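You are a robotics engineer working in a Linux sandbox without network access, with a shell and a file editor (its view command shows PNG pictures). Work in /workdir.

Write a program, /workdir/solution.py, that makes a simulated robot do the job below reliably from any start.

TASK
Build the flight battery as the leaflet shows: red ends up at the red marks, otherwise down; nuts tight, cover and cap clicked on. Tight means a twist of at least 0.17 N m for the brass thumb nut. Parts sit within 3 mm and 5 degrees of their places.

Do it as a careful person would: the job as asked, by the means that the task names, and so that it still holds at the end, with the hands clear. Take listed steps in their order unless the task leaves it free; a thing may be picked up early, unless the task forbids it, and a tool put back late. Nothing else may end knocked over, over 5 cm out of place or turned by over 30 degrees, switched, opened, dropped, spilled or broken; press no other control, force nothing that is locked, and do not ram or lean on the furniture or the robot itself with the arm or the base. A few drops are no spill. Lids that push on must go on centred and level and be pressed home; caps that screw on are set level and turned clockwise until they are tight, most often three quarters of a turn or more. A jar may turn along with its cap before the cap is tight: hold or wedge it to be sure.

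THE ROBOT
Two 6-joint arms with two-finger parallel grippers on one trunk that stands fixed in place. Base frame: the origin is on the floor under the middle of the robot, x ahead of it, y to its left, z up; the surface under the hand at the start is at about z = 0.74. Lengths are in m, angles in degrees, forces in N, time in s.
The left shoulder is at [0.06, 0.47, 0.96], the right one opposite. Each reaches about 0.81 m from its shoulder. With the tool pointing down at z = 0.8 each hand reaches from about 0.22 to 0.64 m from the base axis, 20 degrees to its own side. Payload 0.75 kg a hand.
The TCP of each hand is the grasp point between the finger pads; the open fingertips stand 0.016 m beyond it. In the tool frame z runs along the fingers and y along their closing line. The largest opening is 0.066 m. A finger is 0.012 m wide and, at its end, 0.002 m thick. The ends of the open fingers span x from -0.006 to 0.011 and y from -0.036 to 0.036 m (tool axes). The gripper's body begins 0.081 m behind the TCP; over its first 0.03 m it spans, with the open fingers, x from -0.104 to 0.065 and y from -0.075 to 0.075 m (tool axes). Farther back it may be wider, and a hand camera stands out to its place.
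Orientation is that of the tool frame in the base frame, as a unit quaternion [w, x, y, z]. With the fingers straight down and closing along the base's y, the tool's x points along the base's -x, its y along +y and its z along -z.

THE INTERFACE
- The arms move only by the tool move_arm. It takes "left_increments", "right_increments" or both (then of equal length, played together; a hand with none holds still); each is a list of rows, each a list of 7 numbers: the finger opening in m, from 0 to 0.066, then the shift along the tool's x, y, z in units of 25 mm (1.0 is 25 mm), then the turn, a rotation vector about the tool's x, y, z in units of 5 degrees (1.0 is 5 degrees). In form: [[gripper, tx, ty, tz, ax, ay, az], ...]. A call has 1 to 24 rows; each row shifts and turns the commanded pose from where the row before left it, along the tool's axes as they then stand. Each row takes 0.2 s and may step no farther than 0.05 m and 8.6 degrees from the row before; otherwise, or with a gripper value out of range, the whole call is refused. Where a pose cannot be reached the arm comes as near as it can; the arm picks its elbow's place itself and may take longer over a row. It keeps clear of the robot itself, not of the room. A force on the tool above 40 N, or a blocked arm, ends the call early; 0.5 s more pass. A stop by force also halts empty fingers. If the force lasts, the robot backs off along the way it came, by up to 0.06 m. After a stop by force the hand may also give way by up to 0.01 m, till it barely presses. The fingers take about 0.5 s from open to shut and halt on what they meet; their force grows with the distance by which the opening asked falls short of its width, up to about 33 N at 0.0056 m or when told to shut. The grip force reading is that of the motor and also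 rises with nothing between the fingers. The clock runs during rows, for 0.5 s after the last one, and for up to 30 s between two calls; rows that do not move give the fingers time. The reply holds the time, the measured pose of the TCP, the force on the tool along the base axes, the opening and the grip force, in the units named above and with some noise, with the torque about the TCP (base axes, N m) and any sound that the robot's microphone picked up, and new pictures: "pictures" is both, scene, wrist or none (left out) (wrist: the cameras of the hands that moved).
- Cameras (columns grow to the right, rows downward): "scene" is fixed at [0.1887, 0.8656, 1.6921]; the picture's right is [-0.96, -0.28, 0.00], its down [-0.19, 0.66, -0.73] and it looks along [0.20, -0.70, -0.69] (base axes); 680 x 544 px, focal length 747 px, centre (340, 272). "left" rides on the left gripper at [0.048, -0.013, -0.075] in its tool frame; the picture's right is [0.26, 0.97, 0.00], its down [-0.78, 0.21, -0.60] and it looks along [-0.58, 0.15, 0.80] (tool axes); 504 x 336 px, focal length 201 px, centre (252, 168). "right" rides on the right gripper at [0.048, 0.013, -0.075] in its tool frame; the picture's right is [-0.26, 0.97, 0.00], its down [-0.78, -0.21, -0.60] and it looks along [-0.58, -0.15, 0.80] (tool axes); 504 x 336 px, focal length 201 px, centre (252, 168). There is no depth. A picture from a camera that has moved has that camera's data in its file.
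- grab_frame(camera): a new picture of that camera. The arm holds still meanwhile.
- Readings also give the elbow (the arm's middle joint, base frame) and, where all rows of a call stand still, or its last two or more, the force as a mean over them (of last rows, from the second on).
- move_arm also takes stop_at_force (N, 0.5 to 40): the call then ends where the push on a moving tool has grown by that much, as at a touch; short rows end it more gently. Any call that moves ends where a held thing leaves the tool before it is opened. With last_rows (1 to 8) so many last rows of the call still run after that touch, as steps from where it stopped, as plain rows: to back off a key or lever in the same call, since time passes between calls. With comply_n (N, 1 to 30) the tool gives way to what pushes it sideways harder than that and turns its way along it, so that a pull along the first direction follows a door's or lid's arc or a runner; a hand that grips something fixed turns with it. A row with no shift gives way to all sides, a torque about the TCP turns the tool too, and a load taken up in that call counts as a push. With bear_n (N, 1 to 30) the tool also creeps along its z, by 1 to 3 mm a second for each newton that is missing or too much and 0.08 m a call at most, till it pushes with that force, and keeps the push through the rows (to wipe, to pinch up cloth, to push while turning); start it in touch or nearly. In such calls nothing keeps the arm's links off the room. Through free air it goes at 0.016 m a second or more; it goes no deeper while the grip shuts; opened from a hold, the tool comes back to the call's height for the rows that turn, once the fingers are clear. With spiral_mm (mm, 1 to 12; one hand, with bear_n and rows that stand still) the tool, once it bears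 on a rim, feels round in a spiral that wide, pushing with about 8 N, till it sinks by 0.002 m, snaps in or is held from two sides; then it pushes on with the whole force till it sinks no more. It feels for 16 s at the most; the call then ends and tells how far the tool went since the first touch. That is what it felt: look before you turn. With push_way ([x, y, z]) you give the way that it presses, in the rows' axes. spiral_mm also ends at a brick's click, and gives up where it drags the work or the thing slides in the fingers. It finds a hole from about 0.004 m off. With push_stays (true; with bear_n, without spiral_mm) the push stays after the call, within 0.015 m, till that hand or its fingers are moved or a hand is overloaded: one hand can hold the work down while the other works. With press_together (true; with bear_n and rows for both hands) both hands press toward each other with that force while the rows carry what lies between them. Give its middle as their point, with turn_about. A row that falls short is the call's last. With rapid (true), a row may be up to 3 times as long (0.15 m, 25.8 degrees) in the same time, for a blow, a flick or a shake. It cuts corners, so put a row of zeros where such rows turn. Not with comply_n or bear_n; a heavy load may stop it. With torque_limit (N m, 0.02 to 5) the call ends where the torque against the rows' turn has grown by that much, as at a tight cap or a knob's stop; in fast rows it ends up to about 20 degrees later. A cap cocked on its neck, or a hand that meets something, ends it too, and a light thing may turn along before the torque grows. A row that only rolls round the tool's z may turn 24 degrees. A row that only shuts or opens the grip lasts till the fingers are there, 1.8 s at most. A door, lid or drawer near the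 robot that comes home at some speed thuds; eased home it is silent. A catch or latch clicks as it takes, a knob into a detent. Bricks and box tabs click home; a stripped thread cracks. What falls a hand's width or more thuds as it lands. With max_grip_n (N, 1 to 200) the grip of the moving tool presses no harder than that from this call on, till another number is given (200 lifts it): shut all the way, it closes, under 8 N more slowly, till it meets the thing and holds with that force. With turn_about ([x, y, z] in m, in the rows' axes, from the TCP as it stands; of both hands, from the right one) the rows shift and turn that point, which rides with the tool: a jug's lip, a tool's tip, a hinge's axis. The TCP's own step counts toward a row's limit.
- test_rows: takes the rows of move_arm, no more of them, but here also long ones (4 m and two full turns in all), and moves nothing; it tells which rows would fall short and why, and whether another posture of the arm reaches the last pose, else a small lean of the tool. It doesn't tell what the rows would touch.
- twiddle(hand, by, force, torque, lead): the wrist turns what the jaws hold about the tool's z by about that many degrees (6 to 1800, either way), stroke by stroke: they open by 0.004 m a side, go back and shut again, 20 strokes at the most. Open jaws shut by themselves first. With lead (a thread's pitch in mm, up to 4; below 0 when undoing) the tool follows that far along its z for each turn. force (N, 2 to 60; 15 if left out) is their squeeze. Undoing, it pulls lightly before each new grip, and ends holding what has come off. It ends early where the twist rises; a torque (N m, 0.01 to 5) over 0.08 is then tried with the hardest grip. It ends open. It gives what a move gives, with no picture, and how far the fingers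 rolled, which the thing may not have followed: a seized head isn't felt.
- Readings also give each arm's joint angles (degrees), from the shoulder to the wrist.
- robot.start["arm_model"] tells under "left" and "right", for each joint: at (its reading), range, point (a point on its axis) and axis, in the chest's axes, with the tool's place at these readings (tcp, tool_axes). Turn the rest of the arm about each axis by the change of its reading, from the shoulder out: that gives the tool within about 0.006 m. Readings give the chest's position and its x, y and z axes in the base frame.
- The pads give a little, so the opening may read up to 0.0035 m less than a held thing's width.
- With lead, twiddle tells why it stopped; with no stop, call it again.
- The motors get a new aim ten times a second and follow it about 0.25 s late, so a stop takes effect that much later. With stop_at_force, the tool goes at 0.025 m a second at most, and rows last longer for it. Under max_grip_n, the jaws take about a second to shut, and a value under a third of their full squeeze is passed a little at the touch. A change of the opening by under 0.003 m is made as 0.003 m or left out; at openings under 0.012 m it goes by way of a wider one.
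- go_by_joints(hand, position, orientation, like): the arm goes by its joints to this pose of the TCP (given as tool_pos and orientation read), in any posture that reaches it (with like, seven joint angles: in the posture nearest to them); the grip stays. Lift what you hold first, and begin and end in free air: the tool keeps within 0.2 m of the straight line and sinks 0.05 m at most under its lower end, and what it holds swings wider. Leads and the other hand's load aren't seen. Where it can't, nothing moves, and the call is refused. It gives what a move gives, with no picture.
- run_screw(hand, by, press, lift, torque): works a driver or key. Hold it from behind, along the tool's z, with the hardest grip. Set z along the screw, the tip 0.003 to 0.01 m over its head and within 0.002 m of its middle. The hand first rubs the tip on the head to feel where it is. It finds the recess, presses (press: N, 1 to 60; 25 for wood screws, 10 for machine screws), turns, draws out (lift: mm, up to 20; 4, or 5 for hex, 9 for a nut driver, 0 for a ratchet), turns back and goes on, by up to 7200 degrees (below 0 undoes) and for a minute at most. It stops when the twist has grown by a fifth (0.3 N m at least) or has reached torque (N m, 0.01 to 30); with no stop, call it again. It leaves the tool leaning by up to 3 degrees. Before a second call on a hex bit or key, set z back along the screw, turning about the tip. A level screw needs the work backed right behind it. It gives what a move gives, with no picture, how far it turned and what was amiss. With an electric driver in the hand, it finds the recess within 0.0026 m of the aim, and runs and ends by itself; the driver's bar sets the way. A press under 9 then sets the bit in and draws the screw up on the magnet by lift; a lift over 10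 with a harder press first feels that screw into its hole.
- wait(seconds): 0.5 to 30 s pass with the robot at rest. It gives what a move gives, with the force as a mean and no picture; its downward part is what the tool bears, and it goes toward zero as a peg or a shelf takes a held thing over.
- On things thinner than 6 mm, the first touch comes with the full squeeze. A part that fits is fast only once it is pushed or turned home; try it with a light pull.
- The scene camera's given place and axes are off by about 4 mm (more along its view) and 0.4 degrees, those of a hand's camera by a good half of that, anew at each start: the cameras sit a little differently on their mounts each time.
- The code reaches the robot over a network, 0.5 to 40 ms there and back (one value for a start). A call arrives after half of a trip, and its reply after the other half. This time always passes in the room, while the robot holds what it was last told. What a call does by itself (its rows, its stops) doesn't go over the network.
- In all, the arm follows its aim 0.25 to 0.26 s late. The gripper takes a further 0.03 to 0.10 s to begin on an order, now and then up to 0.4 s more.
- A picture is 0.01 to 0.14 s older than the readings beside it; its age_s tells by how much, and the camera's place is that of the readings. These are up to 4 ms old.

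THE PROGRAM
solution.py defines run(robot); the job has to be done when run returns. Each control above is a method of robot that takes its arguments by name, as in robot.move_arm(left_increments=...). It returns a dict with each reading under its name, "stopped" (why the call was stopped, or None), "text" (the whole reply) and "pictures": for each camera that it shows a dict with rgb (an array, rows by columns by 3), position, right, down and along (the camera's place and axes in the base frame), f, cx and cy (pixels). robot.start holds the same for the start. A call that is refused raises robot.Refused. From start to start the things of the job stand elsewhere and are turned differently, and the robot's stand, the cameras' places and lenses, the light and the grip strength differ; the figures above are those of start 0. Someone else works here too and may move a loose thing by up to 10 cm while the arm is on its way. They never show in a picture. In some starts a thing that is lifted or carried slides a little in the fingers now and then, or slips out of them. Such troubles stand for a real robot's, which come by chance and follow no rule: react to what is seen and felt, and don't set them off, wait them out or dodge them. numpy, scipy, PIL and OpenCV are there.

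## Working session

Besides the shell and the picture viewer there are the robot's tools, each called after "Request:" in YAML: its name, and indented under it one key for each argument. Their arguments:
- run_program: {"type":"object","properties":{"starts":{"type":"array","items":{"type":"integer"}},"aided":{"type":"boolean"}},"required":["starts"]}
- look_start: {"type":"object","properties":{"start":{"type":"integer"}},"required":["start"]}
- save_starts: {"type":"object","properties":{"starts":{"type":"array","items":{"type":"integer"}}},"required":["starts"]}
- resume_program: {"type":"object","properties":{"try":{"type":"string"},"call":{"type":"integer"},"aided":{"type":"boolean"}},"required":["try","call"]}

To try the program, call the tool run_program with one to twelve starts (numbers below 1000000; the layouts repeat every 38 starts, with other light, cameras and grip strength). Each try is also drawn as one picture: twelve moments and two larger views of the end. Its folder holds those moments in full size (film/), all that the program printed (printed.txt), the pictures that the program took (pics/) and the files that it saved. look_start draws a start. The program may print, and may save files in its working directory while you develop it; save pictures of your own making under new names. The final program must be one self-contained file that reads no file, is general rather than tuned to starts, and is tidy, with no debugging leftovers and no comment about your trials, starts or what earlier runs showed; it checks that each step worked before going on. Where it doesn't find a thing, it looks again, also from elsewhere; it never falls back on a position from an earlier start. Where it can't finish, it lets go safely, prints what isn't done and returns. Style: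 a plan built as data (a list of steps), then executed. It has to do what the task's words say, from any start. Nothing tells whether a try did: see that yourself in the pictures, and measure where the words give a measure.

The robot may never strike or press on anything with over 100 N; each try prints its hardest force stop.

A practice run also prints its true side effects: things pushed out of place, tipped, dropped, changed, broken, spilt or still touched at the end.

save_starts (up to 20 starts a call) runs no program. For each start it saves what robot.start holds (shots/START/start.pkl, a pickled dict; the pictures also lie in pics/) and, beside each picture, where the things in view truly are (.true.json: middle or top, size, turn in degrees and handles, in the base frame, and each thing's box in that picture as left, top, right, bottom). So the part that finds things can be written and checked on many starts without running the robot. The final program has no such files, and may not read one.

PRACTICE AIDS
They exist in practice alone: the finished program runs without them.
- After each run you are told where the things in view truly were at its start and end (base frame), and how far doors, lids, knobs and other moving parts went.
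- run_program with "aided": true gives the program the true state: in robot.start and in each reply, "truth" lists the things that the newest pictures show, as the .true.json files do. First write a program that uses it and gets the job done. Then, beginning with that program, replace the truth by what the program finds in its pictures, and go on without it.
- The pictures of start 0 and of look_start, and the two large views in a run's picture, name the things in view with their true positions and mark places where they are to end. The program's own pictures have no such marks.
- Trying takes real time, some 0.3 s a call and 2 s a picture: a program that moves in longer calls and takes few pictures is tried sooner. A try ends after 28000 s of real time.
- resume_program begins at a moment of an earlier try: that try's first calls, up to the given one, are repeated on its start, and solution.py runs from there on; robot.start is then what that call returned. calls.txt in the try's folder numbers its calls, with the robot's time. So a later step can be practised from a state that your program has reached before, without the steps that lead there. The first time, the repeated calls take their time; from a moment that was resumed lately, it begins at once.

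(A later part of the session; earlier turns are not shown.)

```bash
cd /workdir && cat src/i_jobs.py
```

```text
# ------------------------------------------------------------------ the job

# How a part is fitted: by which hand, on what, and the heights in that thing's axes at which it enters its guides,
# is let go, and sits. Its points have to enter; the first leads, lined up as closely as allowed, and is felt in by
# stages (depth, swing). Its left side is tipped down by tilts (degrees) as it enters and as it is let go.
# It comes down this far aside, to pass its neighbours.
Fit = collections.namedtuple("Fit", "side on entry release seat points allowed stages tilts aside",
                             defaults=[(0, 0), 0 * Y])
MIDDLE, ENDS, TIPS = [0 * Y], [63 * Y, -63 * Y], [18 * X, -18 * X]
FITS = {
    "cell": Fit("left", "base", BLOCK_TOP, 25, 3.6, MIDDLE, spread(0.9, (2, 2, 10)), [(2.5, 0)], aside=4 * Y - 3 * X),
    "frame": Fit("left", "base", STUD_TOP, 76, 73.2, ENDS, spread(0.8, (0.6, 1.5, 0.6)), [(2, 0), (9, 1)], (1.6, 0)),
    "link": Fit("right", "frame", 7.5, 4.8, 2.9, MIDDLE + TIPS, spread(1.0, (2, 2, 1.5)), [(2.6, 0)], (-4, -4)),
    "board": Fit("right", "base", STUD_TOP, 92, 90.2, ENDS, spread(0.8, (0.6, 1.5, 0.6)), [(2, 0), (8, 1)], (1.6, 0)),
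    "nut": Fit("right", "base", STUD_TOP, 99, 97.9, MIDDLE, spread(0.8, (1, 1, 10)), [(3.5, 0)]),
    "cover": Fit("right", "base", 106, 37, BLOCK_TOP, MIDDLE + ENDS, spread(1.2, 1), [(6, 0.5)]),
    "cap": Fit("right", "board", 33, 27, 24.3, MIDDLE, spread(0.8, (1.5, 1.5, 10)), [(2, 0)]),
}


class Builder(Handler):
    """The steps of the leaflet."""

    def prepare(self, *_):
        if not self.world.things:
            self.begin()
        self.search(("rack",) + LOOSE)
        self.read_marks()

    def choose(self, arm, kind, target, rise):
        """The loose part of a kind that is best taken to a pose, with the grip and its final pose."""
        def suits(spot):
            merit, hold, _ = self.plan(arm, thing, spot, target, rise)
            return merit > FAIR and self.merit(arm, spot @ hold, GRIPS[family(thing.kind)].opening, 35, thing) > 0.8

        self.find("cover")
        self.find(family(kind))
        for part in self.world.of(kind) if kind in FALLEN else ():
            if not part.placed and (part.shape is FALLEN[kind].shape or tilt_of(part.T) > 20):
                self.upend(part)
        loose = sorted((t for t in self.world.of(kind) if not t.placed), key=lambda t: norm(t.T[:3, 3] - arm.shoulder))
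        loose = [t for t in loose if norm((t.T - target)[:3, 3]) < 40] or loose[:1 if kind.startswith("cell") else 4]
        if not loose:
            raise Trouble(f"no {kind} is found")
        options = [(*self.plan(arm, t, t.T, target, rise), t) for t in loose]
        merit, hold, final, thing = max(options, key=lambda option: option[0])
        self.note("choose", kind, merit)
        if merit < FAIR and self.any_grip(thing)[0] < FAIR:
            self.uncover(thing)
            merit, hold, final = self.plan(arm, thing, thing.T, target, rise)
        if merit < FAIR:
            self.shift(thing, suits)
            merit, hold, final = self.plan(arm, thing, thing.T, target, rise)
        self.note("hold", merit, apply(hold, PAD), tilt_of(hold @ pose(rotation=DOWN)))
        return thing, hold, final

    def observe(self, arm, support, poses):
        """Posts the other hand where it sees the held part enter its place and stays clear of the work."""
        thing = arm.held
        hand = hand_shape(GRIPS[family(thing.kind)].opening)
        busy = [Body("hand", hand, shifted(T @ inverse(thing.rest), z * Z)) for T in poses for z in (15, -25, 60, 105)]
        busy += [Body(thing.kind, thing.shape, shifted(T, z * Z)) for T in poses for z in (0, 40)]
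        self.post(self.other(arm), Body(thing.kind, thing.shape, shifted(poses[0], 12 * Z)), support, busy + [arm])

    def bring(self, kind, x, y):
        """Takes a part and leads it down its guides. Gives the hand and the part's pose by height."""
        world, fit = self.world, FITS[family(kind)]
        arm, support = getattr(self, fit.side), world.of(fit.on)[0]
        tipped, eased = (pose(fit.points[0], about(0, -rad(tilt))) @ pose(-fit.points[0]) for tilt in fit.tilts)
        target = support.T @ flat(x, y, fit.release) @ eased
        thing, hold, final = self.choose(arm, kind, target, max(fit.entry - fit.release + 11, RETREAT))
        yaw = yaw_of(inverse(target) @ final)

        def place(height):
            return support.T @ flat(x, y, height, yaw)

        inside = norm((thing.T - final)[:3, 3]) < 40
        self.take(arm, thing, hold, max(25, inside * ((place(fit.entry) - thing.T)[2, 3] + 12)))
        self.mark("lifted")
        self.travel(arm, shifted(place(fit.entry) @ tipped @ inverse(thing.rest), fit.aside + 24 * Z))
        spots = [(x, y)] + (HOLES[:2] + HOLES[-2:]) * (family(thing.kind) == "cell")
        self.observe(arm, support, [support.T @ flat(*spot, fit.entry, yaw) for spot in spots])
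        marks = [support] + world.of("cover") * (kind == "cap")
        self.insert(arm, lambda: place(fit.entry) @ tipped, lambda: place(fit.release) @ eased, fit, marks)
        return arm, place

    def inspect(self, arm, thing, place):
        """Makes sure that a part which a hand has left sits at place(); one that is not yet fast may stand higher."""
        world, points = self.world, np.array(FITS[family(thing.kind)].points)
        allowed = 2.6 + 3 * Z * (thing.kind in ("nut", "cover", "cap") and not thing.clicked)
        doubts = [spread((0.5, 0.5, 1.5), 1)] * (thing.kind != "link") + [spread((2, 2, 6), 4), spread(6, 12)]
        for roll in (None, 0, 40):
            if roll is not None:
                self.behold(arm, apply(place(), thing.shape.middle), 190, roll)
            world.loosen(world.base, spread((0.3, 0.3, 0.02), (0.02, 0.02, 0.15)))
            views = [self.picture(eye) for eye in self.arms]
            for view in views:
                world.sight(view, world.base)
                world.mind_cover(view)
            for doubt in doubts:
                world.put(thing, place(), doubt)
                seen = [world.sight(view, thing) for view in views]
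                off = apply(thing.T, points) - apply(place(), points)
                self.note("seated", thing.kind, seen, *[v.share for v in views], off.ravel(), deg(twist_between(place(), thing.T)[3:]))
                if any(seen):
                    break
            thing.placed = any(seen) and (np.abs(off) < allowed).all() and tilt_of(thing.T) < 4
            if thing.placed:
                return
        if not any(seen) and not thing.clicked:
            world.forget(thing)
        raise Trouble(f"the {thing.kind} does not sit in its place")

    def landed(self, kind, x, y):
        """Whether a part that was left or lost at its place sits there after all."""
        world, fit = self.world, FITS[family(kind)]
        support = world.of(fit.on)[0]

        def place():
            return support.T @ flat(x, y, fit.seat)

        if family(kind) in self.missing() and norm((world.last_seen.get(family(kind), X) - place()[:3, 3])[:2]) < 25:
            world.add(kind, place(), spread(1, 1))
        for thing in world.of(kind):
            if not thing.placed and norm((thing.T - place())[:3, 3]) < 3:
                with contextlib.suppress(Trouble):
                    self.inspect(getattr(self, fit.side), thing, place)
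                    return True
        return False

    def fit(self, kind, x, y):
        if self.landed(kind, x, y):
            return
        arm, place = self.bring(kind, x, y)
        thing, seat = arm.held, FITS[family(kind)].seat
        self.mark("lowered")
        thing.clicked = kind == "cap" and self.press(arm, 20)
        self.let_go(arm, place(seat), spread(0.5, 1))
        self.inspect(arm, thing, lambda: place(seat))

    def fit_cell(self, kind, x, y):
        self.fit(kind + (", red up" if (x, y) in self.marked else ", red down"), x, y)

    def push(self, kind, opening, newtons):
        """Presses on the top of a part with the fingertips."""
        arm, thing = self.right, self.world.of(kind)[0]
        if thing.clicked:
            return
        top = flat(*thing.T[:3, 3] + thing.shape.points[:, 2].max() * Z)
        poses = [top @ holding(0, 0, bearing(arm, top[:3, 3]), lean) for lean in LEANS]
        T = next(T for T in poses if min(ease(arm, T), ease(arm, shifted(T, 25 * Z))) > 0.4)
        self.set_grip(arm, opening)
        self.travel(arm, shifted(T, 25 * Z))
        self.glide(arm, shifted(T, 5 * Z), 4)
        self.settle(arm, shifted(T, 2 * Z), PAD, spread(2, 3), above=True)
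        self.dip(arm, (arm.T - T)[2, 3] + 1)
        self.note("touch", (arm.T - T)[:3, 3])
        thing.clicked = self.press(arm, newtons)
        self.note("after", (arm.T - T)[:3, 3])
        self.glide(arm, shifted(T, 30 * Z), 6)
        if not thing.clicked:
            raise Trouble(f"the {kind} does not click")
        self.inspect(arm, thing, lambda: self.world.of(FITS[kind].on)[0].T @ flat(0, 0, FITS[kind].seat))

    def recover(self):
        """Frees the hands of what they still hold after a step has gone wrong."""
        for arm in self.arms:
            if arm.held:
                self.unload(arm)

    def withdraw(self, *_):
        self.recover()
        for arm in self.arms:
            self.park(arm)

    def give_up(self):
        """Puts down what the hands hold and clears them, as far as that can be done."""
        for arm in self.arms:
            with contextlib.suppress(Trouble, self.robot.Refused):
                if arm.held:
                    self.unload(arm)
                self.park(arm)

    def stroke(self, arm, nut):
        """The lean, and the bearings from first to last, that give a hand its longest clockwise turn of a nut."""
        T, options, azimuths = flat(*nut.T[:3, 3]), [], range(120, -121, -4)
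        for lean in range(20, 46, 5):
            holds = [T @ holding(0, GRIPS["nut"].tip, azimuth, lean) for azimuth in azimuths]
            fits = [arm.joints_for(G)[2] > rad(37) and self.merit(arm, G, 34, 25, nut) > 0.2 for G in holds]
            for good, run in itertools.groupby(zip(fits, azimuths), key=lambda pair: pair[0]):
                bearings = [azimuth for _, azimuth in run]
                if good and len(bearings) > 5:
                    options.append((len(bearings) - lean / 2, lean, bearings))
        if not options:
            raise Trouble("the nut is out of reach")
        return max(options)[1:]

    def gauge(self, arm, nut):
        """The gap between a nut and the board, by a new picture."""
        world, view = self.world, self.picture(arm)
        world.loosen(world.base, spread((0.2, 0.2, 0.02), (0.02, 0.02, 0.1)))
        world.loosen(nut, spread((0.3, 0.3, 1), 0.3))
        for thing, least in ((world.base, 0.6), (world.of("board")[0], 0.6), (nut, 0.5)):
            world.sight(view, thing, least)
        self.note("gauge", view.share, apply(inverse(world.base.T), nut.T[:3, 3]), apply(inverse(world.base.T), world.of("board")[0].T[:3, 3]))
        return (nut.T - world.base.T)[2, 3] - BOARD_TOP

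    def screw(self, gap, x, y):
        """Turns a nut down, stroke by stroke, till it has this gap to the board or, with None, till it is tight."""
        arm = self.left if y > 0 else self.right
        nut = min(self.world.of("nut"), key=lambda t: norm(t.T[:3, 3] - apply(self.world.base.T, (x, y, BOARD_TOP))))
        self.make_way(arm)
        lean, bearings = self.stroke(arm, nut)
        advance = PITCH * np.ptp(bearings) / 360
        self.note("stroke", lean, bearings[0], bearings[-1])

        def tool(azimuth, rise):
            return flat(*nut.T[:3, 3] + rise * Z) @ holding(0, GRIPS["nut"].tip, azimuth, lean)

        def swing(start, end, rise, **options):
            steps = np.linspace(start, end, int(abs(end - start) / 7) + 2)[1:]
            return self.follow(arm, [arm.joints_for(tool(azimuth, rise)) for azimuth in steps], **options)

        def turn_once(limit):
            """Makes one stroke. Tells whether the twist rose to the limit."""
            self.settle(arm, tool(bearings[0], 0.5), PAD, spread((2.5, 2.5, 3.2), 3))
            self.set_grip(arm, 0)
            if arm.opening < GRIPS["nut"].width - 5:
                raise Trouble("the fingers missed the nut")
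            reply = swing(bearings[0], bearings[-1], 0, torque_limit=limit)
            azimuth = deg(np.arctan2(arm.T[1, 2], arm.T[0, 2]))
            self.note("turned", azimuth, arm.opening, reply["stopped"], reply[arm.side + "_wrist_torque"], deg(arm.q - arm.aim), [x for x in reply['text'].split('\n') if not x.startswith(('left', 'right', 'chest', 'time', 'stopped'))])
            self.set_grip(arm, 35)
            swing(azimuth, bearings[0], 1)
            return "torque" in (reply["stopped"] or "") or reply[arm.side + "_wrist_torque"][2] > limit + 0.1

        self.set_grip(arm, 35)
        for _ in range(10):
            self.travel(arm, tool(bearings[0], 25))
            self.gauge(arm, nut)
            self.glide(arm, tool(bearings[0], 0), 4)
            left = self.gauge(arm, nut) - (gap or 0)
            strokes = 5 if gap is None else int(np.clip(round(left / advance), 0, 5))
            tight = any(turn_once(TIGHT) for _ in range(strokes))
            if tight and not turn_once(HOME):
                turn_once(HOME)
            self.glide(arm, shifted(arm.T, 25 * Z), 6)
            nut.rest = shifted(nut.rest, -np.clip(left, 0, strokes * advance) * Z)
            if strokes < 5 or tight and self.gauge(arm, nut) < 1.8:
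                return
        raise Trouble("the nut does not get tight")


PITCH, TIGHT, HOME = 1.0, 0.25, 0.35
Step = collections.namedtuple("Step", "name skill kind x y")
PLAN = [
    Step("finding the parts", Builder.prepare, None, 0, 0),
    *[Step(f"cell {k + 1}", Builder.fit_cell, "cell", *hole) for k, hole in enumerate(HOLES)],
    Step("link frame", Builder.fit, "frame", 0, 0),
    *[Step(f"copper link {k + 1}", Builder.fit, "link", 0, y) for k, y in enumerate(COLUMNS[::-1])],
    Step("balance board", Builder.fit, "board", 0, 0),
    Step("left thumb nut", Builder.fit, "nut", 0, STUDS[1]),
    Step("right thumb nut", Builder.fit, "nut", 0, STUDS[0]),
    Step("running the right nut down", Builder.screw, 1.2, 0, STUDS[0]),
    Step("tightening the left nut", Builder.screw, None, 0, STUDS[1]),
    Step("tightening the right nut", Builder.screw, None, 0, STUDS[0]),
    Step("cover", Builder.fit, "cover", 0, 0),
    Step("clicking the cover on", Builder.push, "cover", 34, 28),
    Step("cap", Builder.fit, "cap", 0, 0),
    Step("clicking the cap on", Builder.push, "cap", 6, 26),
    Step("clearing the hands", Builder.withdraw, None, 0, 0),
]


def execute(builder, plan):
    """Does the steps in their order, each with a few attempts. Gives those that are left undone."""
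    for k, step in enumerate(plan):
        for _ in range(6):
            try:
                builder.recover()
                step.skill(builder, *step[2:])
                builder.mark(step.name)
                break
            except (Trouble, builder.robot.Refused) as trouble:
                print(f"{step.name}: {trouble}")
                builder.note("TROUBLE", step.name, trouble)
        else:
            return plan[k:]
    return []
```

```bash
cd /workdir && cat src/h_hand.py
```

```text
# ------------------------------------------------------ taking and placing

# Where a part is gripped: the places along its length (best first), the height of the fingertips, its width there,
# the opening on the way in, and the bearings that the tool may have in the part's axes.
Grip = collections.namedtuple("Grip", "places tip width opening bearings")
ANY = range(-180, 180, 12)
GRIPS = {
    "cell": Grip([0], 55, 21, 36, ANY),
    "frame": Grip([63], 6, 16, 30, ANY),
    "link": Grip([0], 6, 11.8, 27, (0, 180)),
    "board": Grip([0], 13.5, 18, 32, ANY),
    "nut": Grip([0], 5, 25, 40, ANY),
    "cover": Grip([-20, -30, -45, -60], 58, 58, 66, (90,)),
    "cap": Grip([0], 4, 24.5, 40, ANY),
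}
FAIR, RETREAT = 0.06, 32.0
ROUND = ("cell", "nut", "cap")
LEANS = (*range(10, 51, 5), 53, 55, 57, 59)


def holding(y, tip, azimuth, lean, skew=0.0, short=0.0):
    """Pose of the tool in the axes of a part, with the fingertips at this place and height, or short of it."""
    R = leaning(azimuth, lean) @ about(0, rad(skew))
    pads = np.array([0, y, tip + 6 * np.sin(rad(lean)) + 4 * np.cos(rad(lean))]) - short * about(2, rad(azimuth)) @ X
    return pose(pads - R @ PAD, R)


def steep(T):
    """Whether the tool points down steeply enough for the hand's body to clear a level top."""
    return T[2, 2] < -np.cos(rad(LEANS[-1] + 1)) and T[2, 0] < np.sin(rad(37))


def on_rim(kind, hold):
    """The stance of a fallen part on its rim, with this hold on its upper side."""
    return tumbled(kind, 90) @ flat(0, 0, 0, -deg(np.arctan2(hold[1, 2], hold[0, 2])))


class Handler(Watcher):
    """Takes parts up and brings them over their places."""

    def merit(self, arm, T, opening, rise, *ignored):
        """How good a pose of the tool is for gripping or letting go: below 0 it will not do."""
        comfort = min(ease(arm, T), ease(arm, shifted(T, rise * Z)))
        if comfort < 0:
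            return comfort - 1
        room = self.room(arm, T, opening, (*ignored, self.other(arm)), 6.0)
        return min(comfort, (room - 0.5) / 5) + 0.2 * comfort - 0.1 * abs(arm.joints_for(T)[3])

    def plan(self, arm, thing, start, target, rise):
        """The merit of the grip that suits both ends best, the tool in the part's axes, and the part at its target."""
        grip, options = GRIPS[family(thing.kind)], []
        bare, hand = [Body(thing.kind, thing.shape, np.eye(4))], hand_shape(grip.opening)
        for y, lean in itertools.product(grip.places, LEANS):
            holds = [holding(y, grip.tip, azimuth, lean) for azimuth in grip.bearings]
            puts = [self.merit(arm, target @ G, grip.width + 7, rise, thing) for G in holds]
            if max(puts) < 0:
                continue
            takes = [self.merit(arm, start @ G, grip.opening, 35, thing) for G in holds]
            k = np.argmax(takes if family(thing.kind) in ROUND else np.minimum(takes, puts))
            j = np.argmax(puts) if family(thing.kind) in ROUND else k
            if clearance(Body("hand", hand, holds[k]), bare) > 1:
                merit, cost = min(takes[k], puts[j]), lean / 100 + abs(y - grip.places[0]) / 35
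                options.append((merit + 0.3 * (takes[k] + puts[j]) - cost + 9 * (merit > FAIR), merit,
                                holds[k], target @ holds[j] @ inverse(holds[k])))
        return max(options, key=lambda option: option[0], default=(0, -1, None, None))[1:]

    def confirm(self, arm, thing):
        """Makes sure by a new picture that a part still lies where it was seen."""
        view = self.picture(arm)
        for size in (2, 6, 0):
            if self.world.sight(view, thing, 0.55) is not False:
                break
            self.world.loosen(thing, spread((size, size, size / 3), (0.05, 0.05, size)))
        else:
            self.note("gone", thing.kind, arm.view.share, arm.view.surprise)
            self.world.forget(thing)
            raise Trouble(f"the {thing.kind} is not where it was")
        if family(thing.kind) == "cell" and self.end_up(view, thing) not in (thing.kind, None):
            thing.become(self.end_up(view, thing))
            raise Trouble("the cell stands the other way up")
        self.world.mind_cover(view)
        if "cover" in self.missing():
            raise Trouble("the cover is not where it was")

    def straddle(self, arm, thing, hold):
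        """Lowers the open fingers round a part where the pictures show it."""
        def goal(rise):
            return shifted(thing.T @ hold, rise * Z)

        top = apply(thing.T, thing.shape.points)[:, 2].max() - lowest(Body("hand", arm.shape, goal(0))) + 2
        if self.crowded(arm, [goal(0), goal(top + 30)]):
            self.park(self.other(arm))
        self.travel(arm, goal(top + 20))
        self.world.loosen(thing, spread((2, 2, 0.1), (0.05, 0.05, 3)))
        self.confirm(arm, thing)
        self.note("seen", arm.view.share, thing.T[:3, 3])
        for _ in range(3):
            self.glide(arm, goal(top + 6))
            self.confirm(arm, thing)
            self.settle(arm, goal(top - 4), PAD, spread((1.4, 1.4, 1), 3), above=True)
            self.dip(arm, (arm.T - goal(max(top - 9, 1)))[2, 3])
            self.note("dipped", (arm.T - goal(top))[:3, 3])
            if (arm.T - goal(max(top - 4, 4)))[2, 3] < 0:
                self.glide(arm, goal(0), 4)
                self.settle(arm, goal(0), PAD, spread((1.4, 1.4, 2), 3))
                if (arm.T - goal(0))[2, 3] < 4:
                    return
        self.glide(arm, goal(top + 20))
        raise Trouble(f"the fingers do not get round the {thing.kind}")

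    def take(self, arm, thing, hold, lift=25.0):
        """Grips a part and lifts it."""
        grip = GRIPS[family(thing.kind)]
        self.set_grip(arm, grip.opening)
        self.straddle(arm, thing, hold)
        self.world.sight(self.picture(arm), thing)
        self.note("at grip", arm.view.share, twist_between(thing.T @ hold, arm.T))
        self.set_grip(arm, 0)
        self.note("shut", arm.opening, twist_between(thing.T @ hold, arm.T))
        if not -4.5 < arm.opening - grip.width < 3:
            self.set_grip(arm, grip.opening)
            self.glide(arm, shifted(arm.T, 30 * Z), 6)
            self.world.forget(thing)
            raise Trouble(f"the fingers missed the {thing.kind}")
        self.attach(arm, thing, apply(hold, PAD))
        self.glide(arm, shifted(arm.T, lift * Z), 6)

    def attach(self, arm, thing, spot):
        """The shut fingers centre a spot of a part between them, and square the part up."""
        T = inverse(arm.T) @ thing.T
        point = apply(T, spot)
        if GRIPS[family(thing.kind)].bearings is ANY:
            twist = np.cross(T[:3, 2], unit(T[:3, 2] * (1, 0, 1)))
        else:
            face = max(T[:3, :2].T, key=lambda axis: abs(axis[1]))
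            twist = np.cross(face, Y) * np.sign(face[1])
        T = pose(point * (1, 0, 1), turn(twist)) @ pose(-point) @ T
        self.world.put(thing, T, spread((0.8, 0.5, 0.8), 1.5 + deg(np.abs(twist)) / 2), arm, point)
        arm.held, thing.taken = thing, T

    def watch(self, arm, marks, slide=0.0):
        """Finds the held part, which may have slid in the fingers, and the things that it is to fit."""
        world, thing = self.world, arm.held
        views = [self.picture(eye) for eye in (arm, self.other(arm))]
        for view, mark in itertools.product(views, marks):
            world.sight(view, mark)
            self.note("watch", view.arm.side, mark.kind, view.share, end="; ")
        for size in (slide, 2.5, 5):
            world.loosen(thing, spread((0.3 + size, 0.3, 0.3 + size), (0.6, 0.6 + 2 * size, 0.6)), PAD)
            before = thing.rest  # dev
            seen = [world.sight(view, thing, 0.55) for view in views]
            self.note(thing.kind, size, seen, *[v.share for v in views], twist_between(before, thing.rest)[:3], deg(twist_between(before, thing.rest)[3:]))
            if any(seen):
                return
        raise Trouble(f"the {thing.kind} is not seen in the hand")

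    def hover(self, arm, entry, point, marks, allowed):
        """Lines the held part up just over entry(), where it enters its place. Tells whether it got there."""
        thing = arm.held

        def goal():
            T = entry() @ inverse(thing.rest)
            if deg(norm(twist_between(thing.taken, thing.rest)[3:])) > (20 if ease(arm, T) > 0.05 else 5):
                raise Trouble(f"the {thing.kind} has turned in the fingers")
            return T

        self.watch(arm, marks, 1.0)
        height = (apply(thing.T, point) - apply(entry(), point))[2]
        if height > 14 or deg(norm(twist_between(arm.T, goal())[3:])) > 6:
            rises = np.linspace(max(height - 11, 0), 0, 4)[1:]
            self.follow(arm, [arm.over(shifted(goal(), rise * Z), 11) for rise in rises])
            self.watch(arm, marks)
        self.settle(arm, goal(), apply(thing.rest, point), allowed, above=True)
        return (arm.T - goal())[2, 3] < 20

    def stir(self, arm, point, middle, radius, swing=0.0):
        """Takes a point of the tool round a level spiral with the wrist joints alone, and then to its middle.

        Meanwhile the tool swings to and fro about the upright by up to swing degrees.
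        """
        here = apply(arm.T, point)
        J = arm.jacobian(here)[[0, 1, 5], 3:]
        angles = np.linspace(0, 4 * np.pi, 15)[1:]
        size = radius * np.minimum(1, 0.3 + angles / angles[-1])
        path = np.c_[size * np.cos(angles), size * np.sin(angles), rad(swing) * np.sin(angles / 2)]
        changes = np.linalg.solve(J, (np.vstack([path, 0 * Z]) + (middle - here) * (1, 1, 0)).T).T
        return self.command(arm, [arm.aim + np.r_[0, 0, 0, change] for change in changes])

    def feel(self, arm, entry, point, depth, swing=0.0):
        """Lowers the held part lightly, and stirs it till its point has sunk that deep.

        Gives the number of tries that this took, or 0 if it has not sunk.
        """
        thing = arm.held

        def height():
            return (apply(thing.T, point) - apply(entry(), point))[2]

        self.dip(arm, height() + depth + 2.5)
        for tries, radius in enumerate((1.5, 2.5, 3.5, 0), 1):
            self.note("feel", apply(inverse(entry()) @ thing.T, point) - point, deg(twist_between(entry(), thing.T)[3:]))
            if height() < -depth:
                return tries
            if radius:
                self.stir(arm, apply(thing.rest, point), apply(entry(), point), radius / (1 + swing), swing * radius)
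        return 0

    def insert(self, arm, entry, release, fit, marks):
        """Gets the held part into its place and down to release(); where it sticks, it is lifted and lined up anew."""
        thing, lead = arm.held, fit.points[0]

        def off():
            return apply(thing.T, fit.points) - apply(entry(), fit.points)

        for _ in range(8):
            if not self.hover(arm, entry, lead, marks, fit.allowed):
                for rise in (off()[0, 2] + 6, 24):
                    self.glide(arm, shifted(entry() @ inverse(thing.rest), fit.aside + rise * Z), 4)
                continue
            tries = 1
            for stage in fit.stages:
                tries = tries and tries * self.feel(arm, entry, lead, *stage)
            if tries > 1 or tries and len(fit.points) > 1:
                self.watch(arm, marks, 1.0)
            self.note("depths", tries, off().ravel())
            sunk = tries and off()[:, 2].max() < min(0.5 * off()[0, 2], -0.5)
            if not sunk or norm(off()[:, :2], axis=1).max() > 5:
                self.dip(arm, off()[0, 2] - 12)
            elif self.lower(arm, release()) < 3.2:
                return
            else:
                self.glide(arm, shifted(arm.T, (12 - off()[0, 2]) * Z), 4)
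        raise Trouble(f"the {thing.kind} does not go into its place")

    def lower(self, arm, target):
        """Takes the held part down to a pose in short steps, as far as it goes freely. Gives the height left."""
        thing, stirred = arm.held, False
        goal = target @ inverse(thing.rest)
        for _ in range(16):
            left = (arm.T - goal)[2, 3]
            if left < 1.2:
                break
            self.glide(arm, shifted(goal, max(left - 8, -1) * Z), 3)
            self.note("lower", apply(inverse(target), arm.held.T[:3, 3]), deg(twist_between(target, arm.held.T)[3:]))
            if left - (arm.T - goal)[2, 3] < 1:
                if stirred or (arm.T - goal)[2, 3] < 3:
                    break
                stirred = self.stir(arm, thing.rest[:3, 3], target[:3, 3], 2.0, 1.0)
        return (arm.T - goal)[2, 3]

    def let_go(self, arm, T, doubt):
        """Opens the fingers, and draws them up and away from the part, which is then taken to lie at T."""
        thing, arm.held = arm.held, None
        grip = GRIPS[family(thing.kind)]
        self.set_grip(arm, grip.width + 9)
        self.world.put(thing, T, doubt)
        self.glide(arm, shifted(arm.T, RETREAT * Z), 6)

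    def free_spots(self, arm, thing, hold):
        """Poses on the table, the nearest first, at which a hand can leave a part well clear of the others.

        A nut or cap that cannot be set upright from this hold is left on its rim.
        """
        others, yaw = self.world.bodies(thing, *self.arms), yaw_of(thing.T)
        turns = range(-180, 180, 30) if family(thing.kind) in ROUND else (0, -15, 15, -35, 35)
        upright = steep(hold) or thing.kind not in FALLEN
        stance = np.eye(4) if upright else on_rim(thing.kind, hold)
        places = itertools.product(range(370, 620, 30), range(-360, 331, 30))
        for x, y in sorted(places, key=lambda place: norm(place - thing.T[:2, 3])):
            for T in (flat(x, y, TABLE, yaw + more) @ stance for more in turns):
                if (ease(arm, T @ hold) > 0.4 and clearance(Body(thing.kind, thing.shape, T), others, 30) >= 30
                        and self.merit(arm, T @ hold, GRIPS[family(thing.kind)].opening, 35, thing) > 0.4):
                    yield T
                    if family(thing.kind) in ROUND and upright:
                        break

    def set_down(self, arm, spot, height=20.0):
        """Leaves the held part on the table."""
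        self.travel(arm, shifted(spot, height * Z) @ inverse(arm.held.rest))
        self.lower(arm, spot)
        self.let_go(arm, spot, spread((4, 4, 0.2), (0.1, 0.1, 6)))

    def unload(self, arm):
        """Leaves the held part anywhere on the table: as it sits in the fingers now, or else as it was taken."""
        thing = arm.held
        self.glide(arm, self.raised(arm, arm.T, 880), stop_at_force=35)
        for rest in (thing.rest, thing.taken):
            thing.rest = rest
            for spot in itertools.islice(self.free_spots(arm, thing, inverse(rest)), 4):
                with contextlib.suppress(Trouble):
                    self.set_down(arm, spot)
                if not arm.held:
                    return
        raise Trouble(f"there is no place to leave the {thing.kind}")

    def any_grip(self, thing, *ignored):
        """The merit, the hand and the hold of the best grip that either hand has on a part where it lies."""
        grip = GRIPS[family(thing.kind)]
        skews = range(-15, 16, 3) if thing.kind == "cover" else [0]
        shorts = (0, 4) if thing.kind in ("nut", "cap") else [0]
        options = []
        for arm, azimuth, lean, skew, short in itertools.product(self.arms, grip.bearings, LEANS, skews, shorts):
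            if grip.bearings is ANY:
                azimuth += bearing(arm, thing.T[:3, 3]) - yaw_of(thing.T)
            hold = holding(grip.places[-1], grip.tip, azimuth, lean, skew, short)
            merit = self.merit(arm, thing.T @ hold, grip.opening, 35, thing, *ignored)
            options.append((merit, arm, hold, (abs(skew) + short) / 10 + lean / 100))
        return max(options, key=lambda option: min(option[0], 0.5) + (9 - option[3]) * (option[0] > 0.2))[:3]

    def shift(self, thing, suits):
        """Moves a part to the nearest free spot on the table that suits."""
        merit, arm, hold = self.any_grip(thing)
        self.note("fetch", thing.kind, arm.side, merit)
        spot = next(filter(suits, itertools.islice(self.free_spots(arm, thing, hold), 120)), None)
        if spot is None or merit < 0:
            raise Trouble(f"no grip suits the {thing.kind}")
        self.note("to", spot[:3, 3], yaw_of(spot))
        self.take(arm, thing, hold, 8)
        self.watch(arm, [], 1.0)
        self.set_down(arm, spot, 8)

    def uncover(self, thing):
        """Moves aside the loose part that keeps the hands from this one."""
        loose = [t for t in self.world.things if t.kind in LOOSE and not t.placed and t is not thing]
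        for other in sorted(loose, key=lambda t: clearance(t, [thing], 200))[:3]:
            merit, _, hold = self.any_grip(thing, other)
            if merit > FAIR and self.any_grip(other)[0] > FAIR:
                hands = [Body("hand", hand_shape(66), shifted(thing.T @ hold, z * Z)) for z in (0, 50)]
                return self.shift(other, lambda spot: clearance(Body(other.kind, other.shape, spot), hands, 25) >= 25)

    def fallen_holds(self, arm, thing, T):
        """The holds that a hand has on a fallen part at T: first those that can set it upright, then by merit."""
        point, options = apply(T, 9.5 * Z), []
        point[2] = max(point[2], TABLE + 9.5)
        heading = deg(np.arctan2(T[1, 2], T[0, 2]))
        for side, lean in itertools.product(ANY if tilt_of(T) > 170 else (0, 180), range(-35, 56, 5)):
            R = leaning(heading + side, lean)
            hold = inverse(T) @ pose(point - R @ PAD, R)
            if steep(hold) or steep(on_rim(thing.kind, hold) @ hold):
                options.append((steep(hold), self.merit(arm, T @ hold, GRIPS[thing.kind].opening, 35, thing), hold))
        options.sort(key=lambda option: option[:2], reverse=True)
        return [hold for _, merit, hold in options if merit > 0.15]

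    def turn_over(self, thing):
        """Sets a fallen part upright or, if no grip allows that, on its rim such that the next grip will."""
        arm = self.right
        for hold in self.fallen_holds(arm, thing, thing.T):
            for spot in itertools.islice(self.free_spots(arm, thing, hold), 200):
                if steep(hold) or any(map(steep, self.fallen_holds(arm, thing, spot))):
                    self.note("turn over", deg(np.arccos(-hold[2, 2])), (thing.T @ hold)[:3, 2], spot[:3, 3], (spot @ hold)[:3, 2])
                    self.take(arm, thing, hold)
                    self.watch(arm, [], 1.0)
                    return self.set_down(arm, spot)
        raise Trouble(f"no grip suits the fallen {thing.kind}")

    def upend(self, thing):
        """Turns a fallen part till it is seen to stand upright."""
        for _ in range(4):
            thing = self.examine(thing)
            if tilt_of(thing.T) < 20:
                thing.shape = SHAPES[thing.kind]
                return
            self.turn_over(thing)
        raise Trouble(f"the {thing.kind} does not stand upright")
```

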